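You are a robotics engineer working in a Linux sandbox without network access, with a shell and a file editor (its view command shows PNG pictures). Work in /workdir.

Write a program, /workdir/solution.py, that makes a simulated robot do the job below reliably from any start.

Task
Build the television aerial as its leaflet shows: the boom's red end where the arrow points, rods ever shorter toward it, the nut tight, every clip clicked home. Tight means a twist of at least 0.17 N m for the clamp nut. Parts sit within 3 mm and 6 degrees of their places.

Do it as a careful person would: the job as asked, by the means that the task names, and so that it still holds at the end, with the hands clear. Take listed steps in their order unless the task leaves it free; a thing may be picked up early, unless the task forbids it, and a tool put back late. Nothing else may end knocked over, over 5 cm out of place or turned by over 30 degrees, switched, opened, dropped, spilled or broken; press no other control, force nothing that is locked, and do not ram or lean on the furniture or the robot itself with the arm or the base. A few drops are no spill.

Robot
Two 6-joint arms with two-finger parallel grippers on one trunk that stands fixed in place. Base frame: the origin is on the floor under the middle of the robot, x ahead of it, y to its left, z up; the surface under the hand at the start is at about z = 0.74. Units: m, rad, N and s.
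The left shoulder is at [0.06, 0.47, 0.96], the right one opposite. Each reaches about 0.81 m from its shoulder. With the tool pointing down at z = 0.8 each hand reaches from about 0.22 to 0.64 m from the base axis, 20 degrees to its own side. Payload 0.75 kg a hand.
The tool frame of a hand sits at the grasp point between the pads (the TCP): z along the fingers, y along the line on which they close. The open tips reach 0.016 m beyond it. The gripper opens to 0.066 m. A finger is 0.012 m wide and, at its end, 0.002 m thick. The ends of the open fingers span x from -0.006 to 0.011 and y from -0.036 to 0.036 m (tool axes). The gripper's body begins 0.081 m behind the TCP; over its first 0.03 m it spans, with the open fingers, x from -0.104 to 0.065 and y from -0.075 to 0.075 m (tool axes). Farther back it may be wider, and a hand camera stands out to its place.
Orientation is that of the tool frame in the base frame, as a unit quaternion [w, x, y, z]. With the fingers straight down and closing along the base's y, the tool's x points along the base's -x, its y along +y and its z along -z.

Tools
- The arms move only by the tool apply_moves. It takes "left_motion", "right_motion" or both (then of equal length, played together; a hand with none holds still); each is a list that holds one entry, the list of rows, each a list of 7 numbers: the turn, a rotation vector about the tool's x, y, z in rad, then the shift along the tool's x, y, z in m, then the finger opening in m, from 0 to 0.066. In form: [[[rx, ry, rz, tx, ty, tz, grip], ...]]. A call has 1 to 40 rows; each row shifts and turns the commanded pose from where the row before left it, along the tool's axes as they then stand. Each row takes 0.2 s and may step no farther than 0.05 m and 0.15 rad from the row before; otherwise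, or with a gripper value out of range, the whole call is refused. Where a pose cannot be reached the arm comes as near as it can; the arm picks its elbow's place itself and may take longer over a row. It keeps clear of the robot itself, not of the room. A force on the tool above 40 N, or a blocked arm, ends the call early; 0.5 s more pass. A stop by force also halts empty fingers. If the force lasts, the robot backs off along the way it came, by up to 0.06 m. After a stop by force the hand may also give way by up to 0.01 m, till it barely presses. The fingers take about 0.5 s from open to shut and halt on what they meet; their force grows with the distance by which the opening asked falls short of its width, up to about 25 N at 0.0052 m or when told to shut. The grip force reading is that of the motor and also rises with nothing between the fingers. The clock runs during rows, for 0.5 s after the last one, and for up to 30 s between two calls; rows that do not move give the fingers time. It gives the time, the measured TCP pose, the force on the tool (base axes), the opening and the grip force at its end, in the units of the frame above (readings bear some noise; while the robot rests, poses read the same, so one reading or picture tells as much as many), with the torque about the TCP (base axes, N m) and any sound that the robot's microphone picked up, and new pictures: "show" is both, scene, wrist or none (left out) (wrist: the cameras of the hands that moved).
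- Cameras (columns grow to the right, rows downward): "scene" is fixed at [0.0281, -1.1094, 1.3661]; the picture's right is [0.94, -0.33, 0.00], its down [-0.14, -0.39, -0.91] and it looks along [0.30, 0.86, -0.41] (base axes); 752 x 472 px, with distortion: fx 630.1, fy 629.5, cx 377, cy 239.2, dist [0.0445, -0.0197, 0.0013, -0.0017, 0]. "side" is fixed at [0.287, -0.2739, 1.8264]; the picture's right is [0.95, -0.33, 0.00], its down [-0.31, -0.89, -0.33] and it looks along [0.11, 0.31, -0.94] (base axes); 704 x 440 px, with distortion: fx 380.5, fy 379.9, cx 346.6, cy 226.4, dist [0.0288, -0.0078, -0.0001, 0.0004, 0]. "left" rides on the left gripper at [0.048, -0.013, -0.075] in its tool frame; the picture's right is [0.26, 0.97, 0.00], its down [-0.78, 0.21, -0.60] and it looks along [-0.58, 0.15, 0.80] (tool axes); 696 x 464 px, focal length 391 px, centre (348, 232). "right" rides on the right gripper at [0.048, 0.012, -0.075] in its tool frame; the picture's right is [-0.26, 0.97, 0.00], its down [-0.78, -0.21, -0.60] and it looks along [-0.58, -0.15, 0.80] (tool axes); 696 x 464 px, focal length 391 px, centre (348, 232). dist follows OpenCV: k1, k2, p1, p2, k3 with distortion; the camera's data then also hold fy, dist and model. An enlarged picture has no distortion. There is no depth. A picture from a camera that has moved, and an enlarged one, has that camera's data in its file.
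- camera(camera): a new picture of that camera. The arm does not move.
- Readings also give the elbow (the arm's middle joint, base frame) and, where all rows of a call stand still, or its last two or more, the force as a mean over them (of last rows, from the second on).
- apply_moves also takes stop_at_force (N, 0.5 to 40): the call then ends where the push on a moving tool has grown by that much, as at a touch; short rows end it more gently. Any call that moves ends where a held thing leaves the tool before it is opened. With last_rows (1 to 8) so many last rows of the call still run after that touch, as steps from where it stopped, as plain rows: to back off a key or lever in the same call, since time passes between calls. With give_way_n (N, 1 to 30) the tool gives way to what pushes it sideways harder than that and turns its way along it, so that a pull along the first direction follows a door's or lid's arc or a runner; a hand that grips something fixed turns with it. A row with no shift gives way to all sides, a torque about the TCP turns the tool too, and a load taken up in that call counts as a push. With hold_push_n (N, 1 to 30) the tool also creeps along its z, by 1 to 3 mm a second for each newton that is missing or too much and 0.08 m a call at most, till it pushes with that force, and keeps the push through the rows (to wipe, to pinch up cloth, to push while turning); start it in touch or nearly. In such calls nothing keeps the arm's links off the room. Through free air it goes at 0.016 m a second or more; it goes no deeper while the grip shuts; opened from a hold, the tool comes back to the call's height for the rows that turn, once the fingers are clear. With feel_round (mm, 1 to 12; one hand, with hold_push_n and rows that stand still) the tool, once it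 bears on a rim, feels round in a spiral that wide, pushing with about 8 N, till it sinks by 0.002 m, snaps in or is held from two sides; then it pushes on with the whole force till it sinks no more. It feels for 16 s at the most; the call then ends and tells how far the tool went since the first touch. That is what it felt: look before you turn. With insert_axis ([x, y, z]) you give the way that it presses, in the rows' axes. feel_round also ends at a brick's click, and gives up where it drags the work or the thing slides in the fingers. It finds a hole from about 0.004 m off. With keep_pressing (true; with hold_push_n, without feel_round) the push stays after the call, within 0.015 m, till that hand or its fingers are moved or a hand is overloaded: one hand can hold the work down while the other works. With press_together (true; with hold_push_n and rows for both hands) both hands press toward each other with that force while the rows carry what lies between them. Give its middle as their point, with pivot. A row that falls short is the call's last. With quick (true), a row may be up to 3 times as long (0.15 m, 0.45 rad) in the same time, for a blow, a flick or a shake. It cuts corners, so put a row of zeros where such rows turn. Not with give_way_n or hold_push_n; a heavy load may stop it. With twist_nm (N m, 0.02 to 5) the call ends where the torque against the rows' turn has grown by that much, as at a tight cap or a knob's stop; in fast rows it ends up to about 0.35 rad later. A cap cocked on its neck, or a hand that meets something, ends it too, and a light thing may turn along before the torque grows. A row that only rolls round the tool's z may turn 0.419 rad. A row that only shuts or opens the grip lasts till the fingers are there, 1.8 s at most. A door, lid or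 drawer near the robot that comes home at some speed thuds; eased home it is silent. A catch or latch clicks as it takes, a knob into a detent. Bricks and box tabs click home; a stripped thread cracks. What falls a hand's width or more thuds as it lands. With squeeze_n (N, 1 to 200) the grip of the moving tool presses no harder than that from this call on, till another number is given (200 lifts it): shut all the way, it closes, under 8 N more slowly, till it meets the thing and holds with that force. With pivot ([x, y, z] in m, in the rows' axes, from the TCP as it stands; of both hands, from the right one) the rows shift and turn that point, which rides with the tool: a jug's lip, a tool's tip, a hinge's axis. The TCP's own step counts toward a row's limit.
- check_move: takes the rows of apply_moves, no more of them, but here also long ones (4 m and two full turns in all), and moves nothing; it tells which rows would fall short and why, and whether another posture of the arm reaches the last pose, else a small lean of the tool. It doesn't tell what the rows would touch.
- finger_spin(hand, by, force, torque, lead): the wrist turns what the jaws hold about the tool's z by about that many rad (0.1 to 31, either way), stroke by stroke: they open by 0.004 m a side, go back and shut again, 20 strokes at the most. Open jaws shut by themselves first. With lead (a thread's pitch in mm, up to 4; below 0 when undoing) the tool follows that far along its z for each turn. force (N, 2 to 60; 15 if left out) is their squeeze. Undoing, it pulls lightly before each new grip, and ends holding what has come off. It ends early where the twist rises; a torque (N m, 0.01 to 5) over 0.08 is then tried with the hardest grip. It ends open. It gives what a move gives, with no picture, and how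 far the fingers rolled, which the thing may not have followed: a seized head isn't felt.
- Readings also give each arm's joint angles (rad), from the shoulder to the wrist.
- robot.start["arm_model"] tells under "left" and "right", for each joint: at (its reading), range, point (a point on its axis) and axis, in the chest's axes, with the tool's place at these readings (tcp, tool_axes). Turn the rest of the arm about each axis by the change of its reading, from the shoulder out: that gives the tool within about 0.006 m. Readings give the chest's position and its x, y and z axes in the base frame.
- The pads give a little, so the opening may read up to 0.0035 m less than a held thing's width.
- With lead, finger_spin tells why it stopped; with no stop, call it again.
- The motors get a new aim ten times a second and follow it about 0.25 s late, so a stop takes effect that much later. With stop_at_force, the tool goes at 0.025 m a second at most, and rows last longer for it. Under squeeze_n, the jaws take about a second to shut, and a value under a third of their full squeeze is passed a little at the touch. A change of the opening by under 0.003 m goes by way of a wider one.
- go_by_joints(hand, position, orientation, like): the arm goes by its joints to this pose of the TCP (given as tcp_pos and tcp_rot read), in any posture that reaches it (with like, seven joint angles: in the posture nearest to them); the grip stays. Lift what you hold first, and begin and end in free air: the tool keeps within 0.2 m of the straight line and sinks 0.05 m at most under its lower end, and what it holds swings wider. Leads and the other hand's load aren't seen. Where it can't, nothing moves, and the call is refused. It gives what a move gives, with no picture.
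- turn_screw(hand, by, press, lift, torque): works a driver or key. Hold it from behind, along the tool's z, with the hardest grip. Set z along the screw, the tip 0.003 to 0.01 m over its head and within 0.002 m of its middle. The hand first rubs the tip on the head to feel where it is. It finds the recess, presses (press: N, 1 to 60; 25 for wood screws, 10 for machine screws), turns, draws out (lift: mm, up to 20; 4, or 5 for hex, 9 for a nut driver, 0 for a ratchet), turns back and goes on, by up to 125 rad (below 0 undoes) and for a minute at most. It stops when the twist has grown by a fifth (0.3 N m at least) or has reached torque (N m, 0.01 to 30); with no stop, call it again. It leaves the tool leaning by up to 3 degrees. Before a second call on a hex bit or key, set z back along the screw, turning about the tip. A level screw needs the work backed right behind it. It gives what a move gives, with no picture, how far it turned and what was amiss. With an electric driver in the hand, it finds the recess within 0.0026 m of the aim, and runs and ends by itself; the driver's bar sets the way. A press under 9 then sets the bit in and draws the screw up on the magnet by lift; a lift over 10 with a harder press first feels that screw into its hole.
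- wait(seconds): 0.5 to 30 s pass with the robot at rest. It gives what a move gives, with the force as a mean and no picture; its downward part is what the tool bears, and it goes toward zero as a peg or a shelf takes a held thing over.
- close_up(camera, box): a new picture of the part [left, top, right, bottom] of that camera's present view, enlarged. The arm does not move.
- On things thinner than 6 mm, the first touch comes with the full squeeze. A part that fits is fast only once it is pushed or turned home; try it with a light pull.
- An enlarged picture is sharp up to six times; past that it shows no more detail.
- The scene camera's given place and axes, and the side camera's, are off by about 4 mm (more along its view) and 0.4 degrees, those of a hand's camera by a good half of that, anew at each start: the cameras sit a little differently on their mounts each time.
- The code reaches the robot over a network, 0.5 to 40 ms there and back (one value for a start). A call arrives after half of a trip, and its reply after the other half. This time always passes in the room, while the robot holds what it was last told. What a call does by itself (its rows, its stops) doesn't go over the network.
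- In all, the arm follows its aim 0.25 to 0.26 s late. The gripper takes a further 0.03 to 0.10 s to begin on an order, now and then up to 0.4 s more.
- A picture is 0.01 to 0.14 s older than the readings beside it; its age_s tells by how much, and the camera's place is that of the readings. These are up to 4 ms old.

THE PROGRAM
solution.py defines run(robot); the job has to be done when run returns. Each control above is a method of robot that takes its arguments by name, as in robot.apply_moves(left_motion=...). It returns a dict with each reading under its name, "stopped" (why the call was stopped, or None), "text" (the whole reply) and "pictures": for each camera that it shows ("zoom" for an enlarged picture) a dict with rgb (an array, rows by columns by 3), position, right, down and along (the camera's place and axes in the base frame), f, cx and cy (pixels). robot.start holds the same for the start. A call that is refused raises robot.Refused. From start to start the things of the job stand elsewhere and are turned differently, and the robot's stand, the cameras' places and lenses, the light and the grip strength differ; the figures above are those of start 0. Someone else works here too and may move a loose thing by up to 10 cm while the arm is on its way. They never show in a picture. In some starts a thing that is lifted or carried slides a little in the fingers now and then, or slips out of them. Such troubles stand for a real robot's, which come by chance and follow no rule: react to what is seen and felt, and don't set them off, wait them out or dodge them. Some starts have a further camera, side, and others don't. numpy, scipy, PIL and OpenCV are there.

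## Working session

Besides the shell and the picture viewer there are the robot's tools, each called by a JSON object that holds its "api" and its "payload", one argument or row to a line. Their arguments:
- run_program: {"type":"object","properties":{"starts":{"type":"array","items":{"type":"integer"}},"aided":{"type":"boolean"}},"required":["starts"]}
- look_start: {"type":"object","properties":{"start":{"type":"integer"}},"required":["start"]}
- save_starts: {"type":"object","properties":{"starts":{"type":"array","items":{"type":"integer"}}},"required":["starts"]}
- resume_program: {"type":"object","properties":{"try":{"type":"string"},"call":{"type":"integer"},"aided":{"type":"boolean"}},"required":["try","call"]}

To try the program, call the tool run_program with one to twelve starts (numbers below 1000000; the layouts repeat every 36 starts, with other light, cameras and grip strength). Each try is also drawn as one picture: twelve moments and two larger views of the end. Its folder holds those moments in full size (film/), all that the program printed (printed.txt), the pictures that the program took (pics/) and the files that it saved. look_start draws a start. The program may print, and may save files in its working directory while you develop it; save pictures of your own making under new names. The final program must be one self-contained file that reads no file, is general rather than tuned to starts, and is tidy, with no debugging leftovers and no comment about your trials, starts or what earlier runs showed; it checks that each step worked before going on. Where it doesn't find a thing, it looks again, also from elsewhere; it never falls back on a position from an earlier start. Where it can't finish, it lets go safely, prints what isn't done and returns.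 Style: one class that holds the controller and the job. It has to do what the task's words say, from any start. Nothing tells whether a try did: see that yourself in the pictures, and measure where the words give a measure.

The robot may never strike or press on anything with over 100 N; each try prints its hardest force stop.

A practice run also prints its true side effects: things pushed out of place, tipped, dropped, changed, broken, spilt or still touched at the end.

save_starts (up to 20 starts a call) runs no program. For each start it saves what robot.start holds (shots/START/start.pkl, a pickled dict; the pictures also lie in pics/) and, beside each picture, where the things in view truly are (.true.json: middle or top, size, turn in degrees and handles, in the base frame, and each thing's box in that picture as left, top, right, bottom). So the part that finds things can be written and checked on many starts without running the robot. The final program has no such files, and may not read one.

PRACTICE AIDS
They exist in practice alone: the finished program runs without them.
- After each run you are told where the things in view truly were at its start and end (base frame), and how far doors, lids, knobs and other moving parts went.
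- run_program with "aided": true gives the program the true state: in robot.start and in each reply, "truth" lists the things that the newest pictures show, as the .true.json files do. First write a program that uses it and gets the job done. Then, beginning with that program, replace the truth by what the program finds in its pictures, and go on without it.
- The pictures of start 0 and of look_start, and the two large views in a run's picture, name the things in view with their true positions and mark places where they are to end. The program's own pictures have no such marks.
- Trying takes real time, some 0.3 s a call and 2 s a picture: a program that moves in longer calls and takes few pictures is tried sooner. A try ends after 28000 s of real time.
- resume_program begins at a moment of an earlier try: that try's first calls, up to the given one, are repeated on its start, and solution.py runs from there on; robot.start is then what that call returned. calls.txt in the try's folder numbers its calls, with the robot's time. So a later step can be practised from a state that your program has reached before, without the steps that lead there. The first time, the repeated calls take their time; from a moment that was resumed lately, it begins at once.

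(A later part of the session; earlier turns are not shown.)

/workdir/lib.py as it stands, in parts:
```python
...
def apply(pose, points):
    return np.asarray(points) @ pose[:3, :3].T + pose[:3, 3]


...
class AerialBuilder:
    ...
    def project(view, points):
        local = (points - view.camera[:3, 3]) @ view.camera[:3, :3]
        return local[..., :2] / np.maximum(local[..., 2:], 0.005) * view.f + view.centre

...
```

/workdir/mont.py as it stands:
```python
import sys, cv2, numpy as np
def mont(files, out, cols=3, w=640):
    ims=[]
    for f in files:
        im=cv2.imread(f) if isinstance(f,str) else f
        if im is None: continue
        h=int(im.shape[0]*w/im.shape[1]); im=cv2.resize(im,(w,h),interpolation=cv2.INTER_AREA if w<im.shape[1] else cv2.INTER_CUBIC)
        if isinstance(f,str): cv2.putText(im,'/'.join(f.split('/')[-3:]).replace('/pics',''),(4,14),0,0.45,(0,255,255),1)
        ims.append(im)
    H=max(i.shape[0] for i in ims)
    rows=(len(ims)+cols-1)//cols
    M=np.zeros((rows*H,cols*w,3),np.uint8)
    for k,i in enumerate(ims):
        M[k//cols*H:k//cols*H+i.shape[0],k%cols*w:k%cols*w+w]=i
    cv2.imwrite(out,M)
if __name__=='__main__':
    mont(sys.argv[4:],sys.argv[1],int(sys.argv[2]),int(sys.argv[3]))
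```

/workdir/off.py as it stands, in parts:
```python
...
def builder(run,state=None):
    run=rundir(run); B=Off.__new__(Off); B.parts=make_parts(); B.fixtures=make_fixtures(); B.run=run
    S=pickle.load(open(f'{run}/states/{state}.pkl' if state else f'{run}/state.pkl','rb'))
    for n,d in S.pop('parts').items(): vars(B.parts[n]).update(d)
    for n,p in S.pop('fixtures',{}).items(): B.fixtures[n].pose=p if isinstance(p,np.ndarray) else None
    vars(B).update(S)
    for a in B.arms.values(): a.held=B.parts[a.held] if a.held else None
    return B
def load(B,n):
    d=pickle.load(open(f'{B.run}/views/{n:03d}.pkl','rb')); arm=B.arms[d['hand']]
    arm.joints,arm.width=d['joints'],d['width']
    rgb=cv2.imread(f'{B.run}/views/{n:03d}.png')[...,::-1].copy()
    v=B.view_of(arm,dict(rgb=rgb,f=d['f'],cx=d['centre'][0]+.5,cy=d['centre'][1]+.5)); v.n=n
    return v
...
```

View /workdir/tmp/m.png

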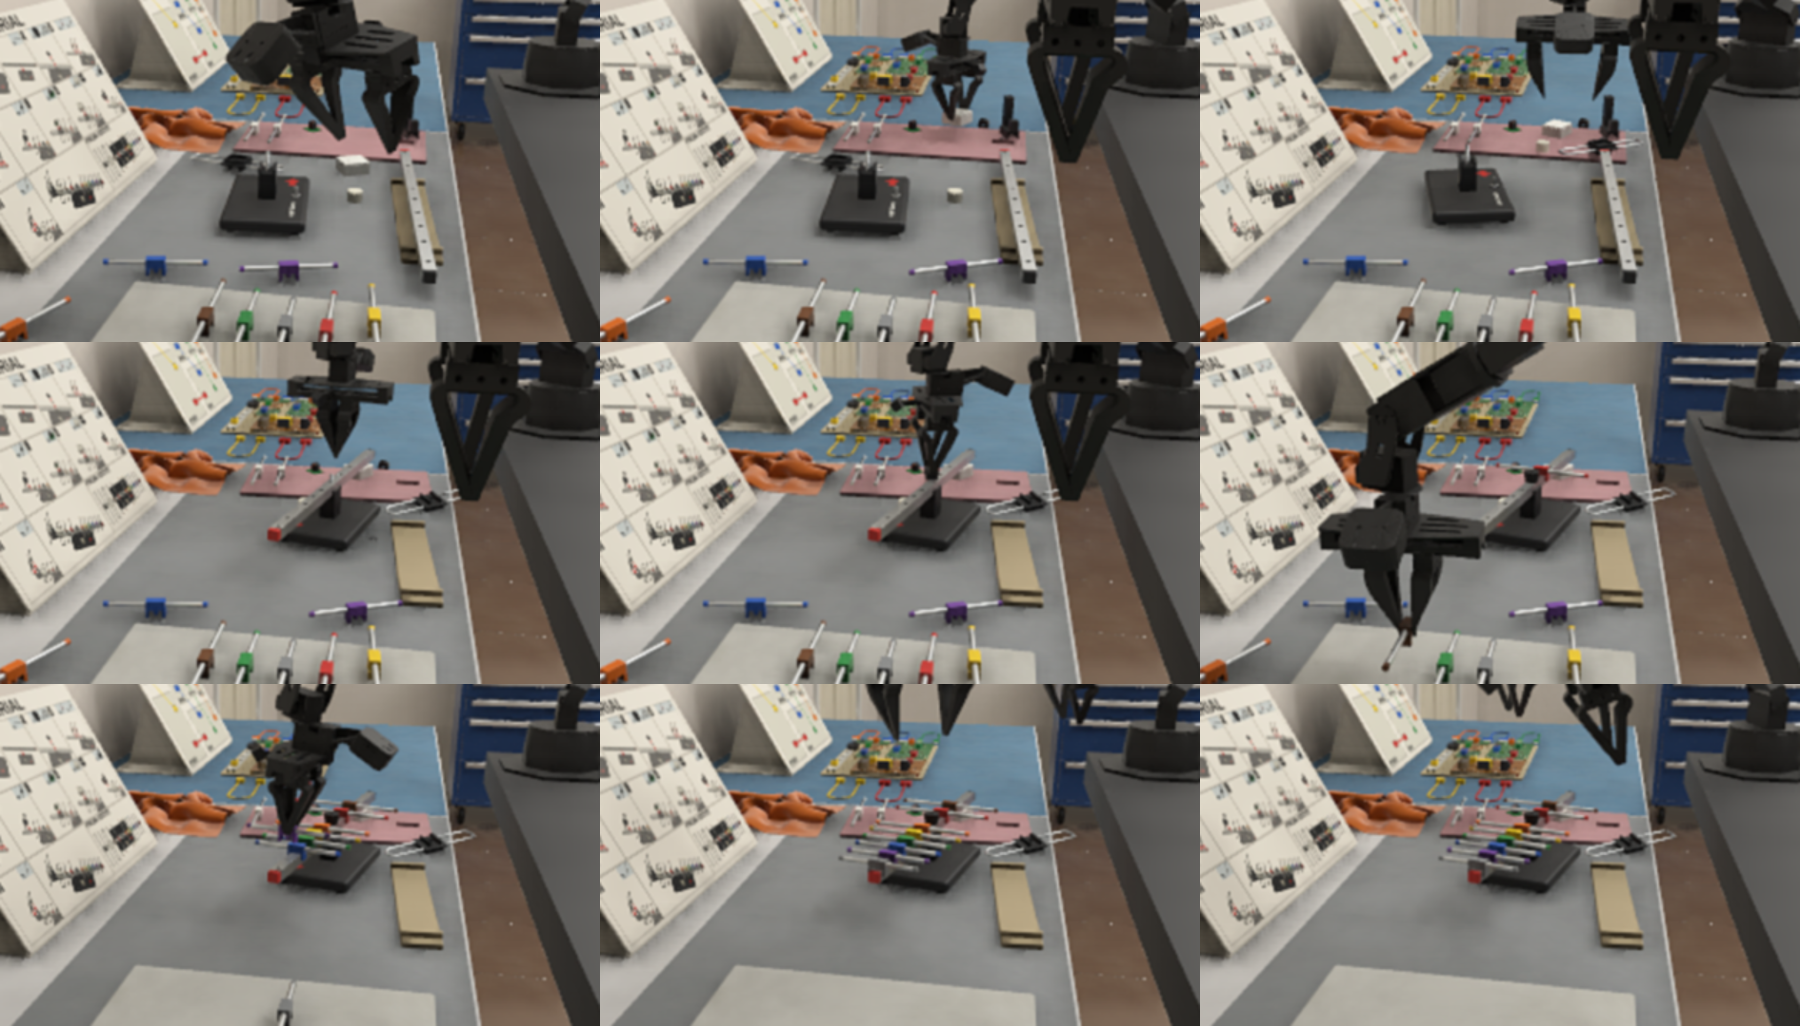

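```bash
cd /workdir; export OMP_NUM_THREADS=1; sed -n 113,149p runs/048_start41/log.txt | grep -v SAVED | cut -c1-150; grep "^c1\(09\|1[0-9]\|2[0-2]\) " runs/048_start41/readings.txt | cut -c1-150; ls runs/048_start41/views | sed -n '130,150p' | tr '\n' ' '
```

```text
[302.8 c109] seat boom right 0.956 [  -0.2    0.1 -100. ]
[306.2 c110]  f58 track boom v [67] 0.76 of 370 [-0.9 -1.   2.9 -2.3  2.5  0.3]
[307.6 c111]  f59 track boom v [67, 68] 0.73 of 418 [ 0.2 -0.1 -0.5 -1.6  5.4 -1.4]
[309.8 c112]    settle [ 0.2 -0.4 -1.6  0.2  2.8  0.8] -1.8
[311.4 c113]    settle [ 0.4  0.4  0.8  1.8 -1.  -0.6] -0.3
[312.5 c114] gripped boom 14.6 15 21.6
[312.5 c114]    off [-0.3 -0.1 -0.3 -0.5 -0.8  1. ]
[314.1 c115]  f60 hold boom v [69] 0.62 of 298 [-1.   0.2  0.9 -5.2 -5.6  0.5]
[321.7 c117]  f61 hold boom v [70] 0.85 of 296 [ 0.1 -0.  -0.   3.6  0.1  0. ]
[321.7 c117]  f62 track foot v [70] 0.64 of 313 [-0.4 -0.  -1.2  4.  -3.3 -4.8]
[321.7 c117] sight boom [-1.9  1.8 55.1  8.8  4.5  4.4]
[323.0 c119]  f63 hold boom v [71] 0.86 of 295 [ 0.   0.  -0.   0.1  0.2 -0.2]
[323.0 c119]  f64 track foot v [70, 71] 0.62 of 293 [ 0.2 -0.1  0.2 -2.9 -1.2 -2.1]
[323.0 c119] sight boom [  3.2  -2.   43.2  -4.2 -11.7   7.5]
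[323.9 c121]  f65 hold boom v [72] 0.86 of 297 [-0.  -0.   0.  -0.4 -0.2  0.1]
[323.9 c121]  f66 track foot v [71, 72] 0.62 of 305 [ 0.3  0.3  0.4 -0.7 -1.7  0.3]
[323.9 c121] sight boom [ 1.2 -0.7 37.3  1.5 -5.3  2.3]
[326.5 c123]  f67 hold boom v [73] 0.86 of 297 [ 0.   0.  -0.   0.5  0.2  0.1]
[326.5 c123]  f68 track foot v [72, 73] 0.61 of 309 [-0.1 -0.  -0.1  0.8  1.8 -1.3]
[326.5 c123] sight boom [ 0.7 -0.1 20.7  0.7 -4.3  1.5]
[329.7 c126]  f69 hold boom v [74] 0.83 of 296 [-0.  -0.9 -0.5 54.2 -1.8  1.1]
[329.7 c126]  f70 track foot v [74] 0.61 of 385 [-0.2 -0.1 -0.5 -2.6  6.6  4. ]
[329.7 c126] sight boom [ 1.   0.7  2.1 47.5 -8.6 -3.3]
[331.0 c128]  f71 hold boom v [75] 0.82 of 296 [-0.  -0.   0.  -0.1  0.6 -0.1]
[331.0 c128]  f72 track foot v [75] 0.61 of 387 [-0.  -0.5  0.1 -1.5 -0.5  1.1]
[331.0 c128] sight boom [ 1.   0.7  2.1 47.6 -8.4 -3.3]
[332.4 c130]  f73 hold boom v [76] 0.83 of 296 [ 0.  -0.  -0.   0.3 -0.3  0.2]
[332.4 c130]  f74 track foot v [76] 0.61 of 386 [ 0.   0.1  0.   0.7  0.6 -0.1]
[332.4 c130] sight boom [ 1.   0.7  2.1 46.4 -8.6 -3.4]
[333.9 c132]  f75 hold boom v [77] 0.83 of 298 [ 0.  -0.   0.   0.4  0.4  0.1]
[333.9 c132]  f76 track foot v [77] 0.62 of 384 [ 0.1  0.5 -0.   1.1 -0.6 -1.2]
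[333.9 c132] sight boom [ 0.9  0.7  2.  44.6 -7.7 -2.1]
[339.0 c136]  f77 track foot v [78] 0.72 of 777 [-0.3 -0.3  0.7  0.1 -3.2  0.4]
[339.0 c136]  f78 check boom v [78] 0.84 of 371 [ 0.7  0.2  1.5 42.5 -4.6 -1.3]
[339.0 c136] DONE boom
[339.0 c136] seat washer right 1.8 [  -0.    0. -100.]
c109 302.8 r [ 475.4 -110.9  848.1] F [-1.5 -1.8 -6.6] T [ 26. -23.   5.] q [  40.    46.8   57.3    1.3   76.6 -137.1] w 65.8 0
c110 306.2 r [312.9   7.9 854.5] F [2.7 2.8 5.8] T [-24.  21.   0.] q [ 61.7  43.6  62.    0.2  74.2 -32.8] w 65.8 0
c111 307.6 r [312.7   7.4 811.8] F [2.4 4.1 4.6] T [-27.  20.   1.] q [ 61.7  46.8  64.6   0.2  68.5 -32.2] w 32.8 0
c112 309.8 r [313.3   6.7 785.5] F [-2.8 -5.6 -1.8] T [ 10. -12.   1.] q [ 61.5  49.4  65.    0.4  65.9 -32.4] w 32.8 0
c113 311.4 r [313.1   5.9 783.2] F [ 1.   3.  -0.3] T [-16.  20.  -1.] q [ 61.4  49.6  65.1   0.6  65.8 -32.6] w 32.8 0
c114 312.5 r [313.5   6.  783.6] F [0.4 1.2 0.1] T [-22.  23.  -2.] q [ 61.4  49.5  65.1   0.5  65.7 -32.6] w 14.6 22
c115 314.1 r [313.1   4.8 818. ] F [-0.5 -1.7 -7.5] T [ 30. -20.   3.] q [ 61.4  46.6  63.7   0.5  70.6 -32.6] w 14.6 22
c116 321.7 r [ 438.1 -105.4  879.9] F [-8.9 -6.9  0.1] T [-27.  14.   0.] q [ 43.1  38.9  65.7   1.5  75.7 145.9] w 14.6 22
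c118 323.0 r [ 442.5 -101.2  868.2] F [3.2 1.9 4.3] T [-17.  27.  -2.] q [ 43.2  40.1  65.9   1.2  73.2 146. ] w 14.6 22
c120 323.9 r [ 441.1 -102.4  862.7] F [3.1 3.2 4.6] T [-22.  25.   3.] q [ 43.2  40.4  66.4   1.2  72.8 146.3] w 14.6 22
c122 326.5 r [ 440.4 -102.8  846.1] F [3.1 2.3 3.6] T [-28.  26.   5.] q [ 43.2  41.4  67.8   1.2  70.4 146.4] w 14.6 22
064.png 065.pkl 065.png 066.pkl 066.png 067.pkl 067.png 068.pkl 068.png 069.pkl 069.png 070.pkl 070.png 071.pkl 071.png 072.pkl 072.png 073.pkl 073.png 074.pkl 074.png 
```

```bash
cd /workdir; export OMP_NUM_THREADS=1; python3 - <<'E'
from off import *
B=builder('048_start41',109)
for n in range(50,84):
    v=load(B,n); out=[]
    for nm in ('dipole','bracket'):
        px=B.project(v,apply(B.parts[nm].pose,[0,0,.015]))
        if (px>0).all() and (px<v.size).all(): out.append((nm,px.round()))
    print(n,out) if out else None
mont([f'{B.run}/views/{n:03d}.png' for n in (57,60,67,69,70,79)],'tmp/m.png',3,600)
E
sed -n '/^110\|^11[3-7]/p' runs/048_start41/calls.txt | cut -c1-200
```

```text
59 [('dipole', array([665., 102.]))]
66 [('dipole', array([691., 254.]))]
70 [('dipole', array([326., 336.])), ('bracket', array([371., 407.]))]
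71 [('dipole', array([321., 358.])), ('bracket', array([367., 429.]))]
72 [('dipole', array([323., 361.])), ('bracket', array([370., 431.]))]
73 [('dipole', array([323., 380.])), ('bracket', array([372., 450.]))]
74 [('dipole', array([321., 408.]))]
75 [('dipole', array([321., 407.]))]
76 [('dipole', array([320., 407.]))]
77 [('dipole', array([321., 408.]))]
78 [('dipole', array([325., 327.])), ('bracket', array([369., 398.]))]
79 [('dipole', array([475., 110.])), ('bracket', array([207.,  53.]))]
80 [('dipole', array([515., 161.])), ('bracket', array([160.,  92.]))]
81 [('dipole', array([514., 158.])), ('bracket', array([185., 102.]))]
110 307.6 s apply_moves
113 312.5 s apply_moves
114 314.1 s apply_moves
115 321.7 s apply_moves
116 321.7 s camera
117 323.0 s apply_moves
```

View /workdir/tmp/m.png

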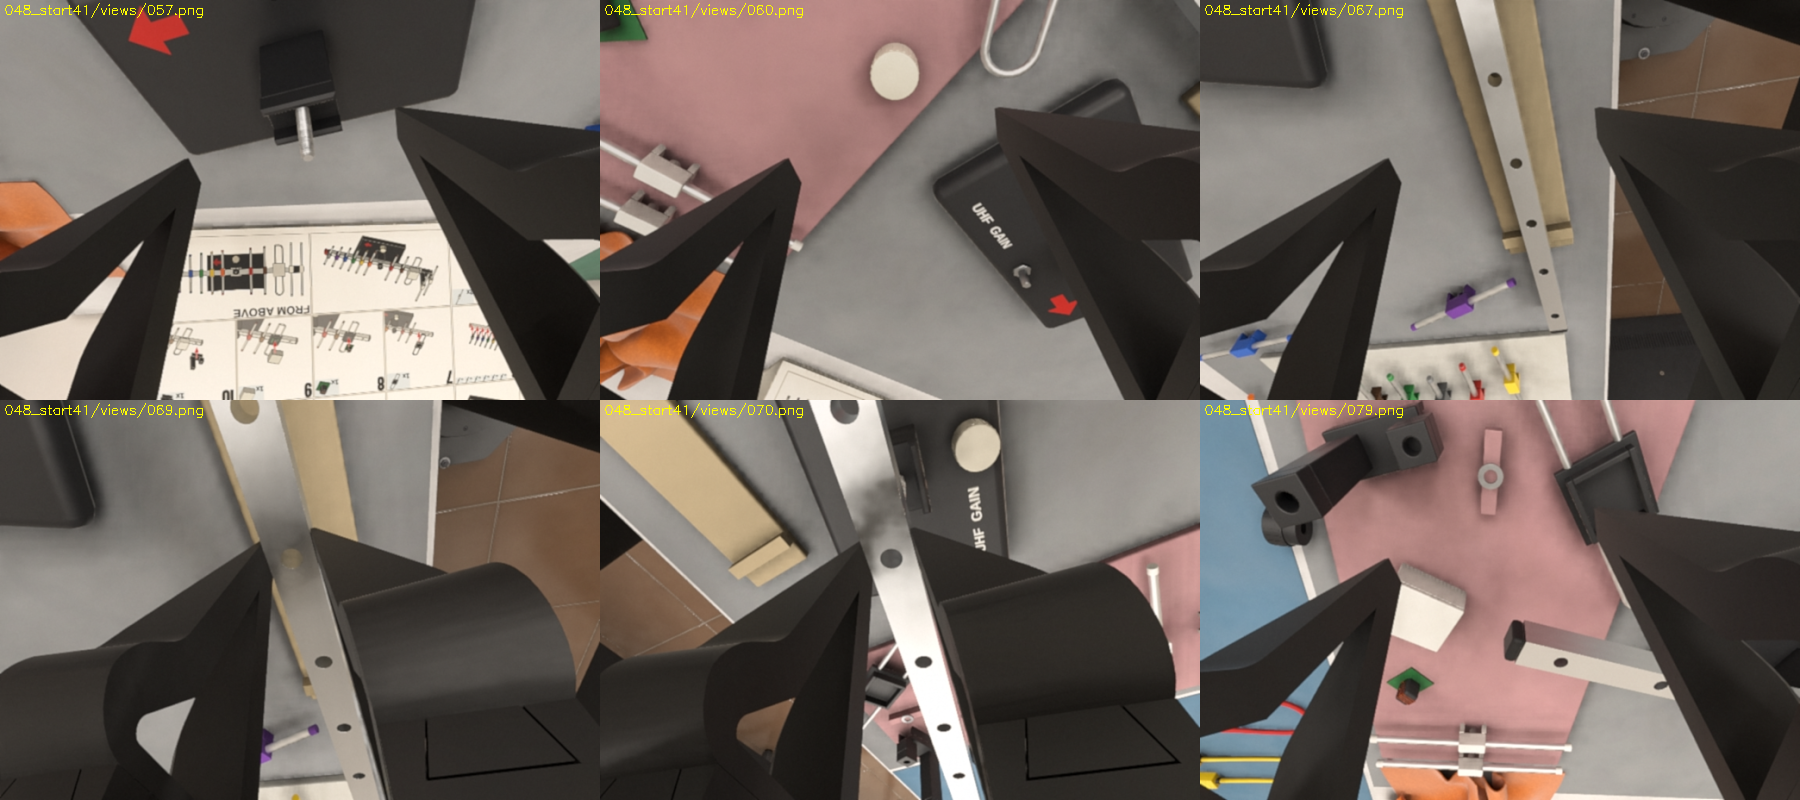

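```bash
cd /workdir; export OMP_NUM_THREADS=1; sed -n 149,162p runs/048_start41/log.txt | grep -v SAVED | cut -c1-150; grep "^c1\(3[6-9]\|4[0-6]\) " runs/048_start41/readings.txt | cut -c1-150; python3 - <<'E'
from off import *
B=builder('048_start41',109)
mont([f'{B.run}/views/{n:03d}.png' for n in (80,81,82,83,84,85)],'tmp/m.png',3,600)
E
```

```text
[339.0 c136] seat washer right 1.8 [  -0.    0. -100.]
[343.9 c137]  f79 track washer v [79] 0.73 of 49 [ 0.6 -0.2  0.1  0.  -0.1  0.4]
[345.2 c138]  f80 track washer v [79, 80] 0.66 of 65 [ 0.2  0.2  0.3  0.  -0.  -2.3]
[347.2 c139]    settle [ 0.4  0.1 -1.3 -1.3 -1.9 -0.9] -0.7
[348.8 c140]    settle [ 0.6 -0.8  0.5 -0.5 -3.4  0.2] -0.3
[349.9 c141] gripped washer 12.2 12 22.2
[349.9 c141]    off [ -0.4  -0.5  -0.5   1.6  -3.4 -11.9]
[351.5 c142]  f81 hold washer v [81] 0.59 of 78 [-0.2  0.1  0.5 -2.  20.1 -0.4]
[356.4 c143]    ROBOT ['heard: thud', 'stopped in row 20 (right hand): the held thing left the tool; the commanded pose is now the measured one']
[356.4 c143] TROUBLE the arm was stopped: stopped in row 20 (right hand): the held thing left the tool; the commanded pose is now the measured one
[375.6 c151]  f82 find washer v [86, 82] 0.88 of 32 [0.]
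[375.6 c151] seat washer right 4.33 [  -0.    0. -100.]
[388.0 c152]  f83 track washer v [87] 0.80 of 49 [0.2 0.9 0.3 0.1 0.1 1.1]
c136 339.0 r [ 440.  -104.8  892.8] F [-1.8 -1.1 -7.2] T [ 13. -28.   4.] q [ 43.2  38.   64.8   0.9  76.7 146.5] w 65.8 0
c137 343.9 r [ 339.1 -324.1  843. ] F [1.7 3.  5.3] T [-21.  24.   4.] q [ 26.9   7.1 126.5   1.   46.2   7.4] w 65.8 0
c138 345.2 r [ 339.3 -324.1  795.9] F [2.6 2.2 5.4] T [-17.  28.   7.] q [ 26.9  14.6 128.3   1.   37.2   7.4] w 29.8 0
c139 347.2 r [ 338.  -325.2  771.3] F [-5.2 -2.4 -0.7] T [ 20. -27.  -4.] q [ 26.8  18.8 128.8   1.   32.8   7.4] w 29.8 0
c140 348.8 r [ 337.8 -324.3  769.5] F [-6.4 -4.7 -0.3] T [ 18. -29. -11.] q [ 27.   19.2 128.7   1.   32.6   7.6] w 29.8 0
c141 349.9 r [ 337.9 -324.8  769.5] F [2.1 0.  2.1] T [-25.  33. -21.] q [ 26.9  19.2 128.7   1.   32.6   8.2] w 12.2 22
c142 351.5 r [ 335.9 -326.8  804.2] F [  0.8  -1.5 -14.2] T [ 18. -26. -42.] q [ 26.8  13.3 127.9   0.8  40.2   9.2] w 11.6 22
c143 356.4 r [ 434.4 -105.4  869. ] F [ 8.9  7.3 -0.2] T [-16.  12.   2.] q [ 43.8  39.7  66.4   0.3  75.1 145.8] w 0.0 18
c144 357.7 r [ 434.4 -105.5  868.9] F [6.6 7.  0.1] T [-16.  11.  -1.] q [ 43.8  39.7  66.4   0.3  75.1 145.8] w 0.0 18
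c145 359.5 r [ 433.8 -104.7  869.1] F [-3.8 -2.4 -0.7] T [  9. -22.   0.] q [ 43.8  39.7  66.4   0.7  75.1 145.8] w 20.0 0
c146 360.8 r [ 433.2 -105.3  897.8] F [-1.  -0.9 -7.5] T [ 27. -19.  -6.] q [ 43.8  38.3  63.3   0.7  80.1 145.5] w 20.0 0
```

View /workdir/tmp/m.png

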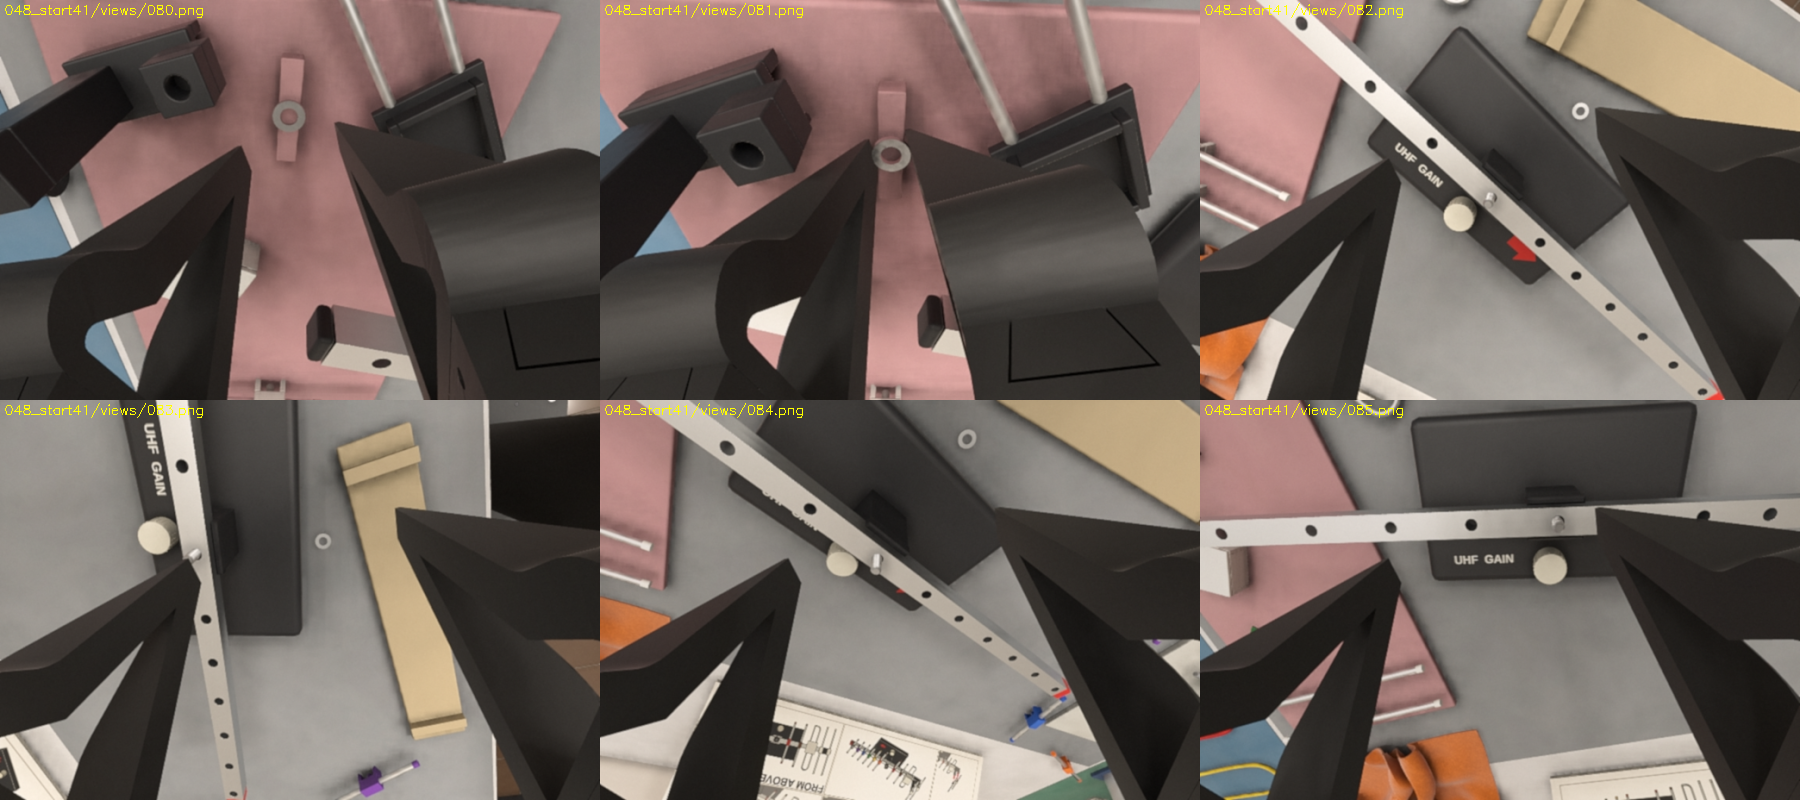

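```bash
cd /workdir && wc -l src/*.py
```

```text
   176 src/00_head.py
   156 src/05_shapes.py
    40 src/08_gripper.py
   230 src/10_parts.py
    26 src/30_class.py
   151 src/40_motion.py
   142 src/50_survey.py
   129 src/55_fit.py
   228 src/57_find.py
    88 src/58_search.py
   299 src/60_plan.py
   105 src/65_foot.py
   357 src/70_handle.py
   101 src/80_job.py
  2228 total
```

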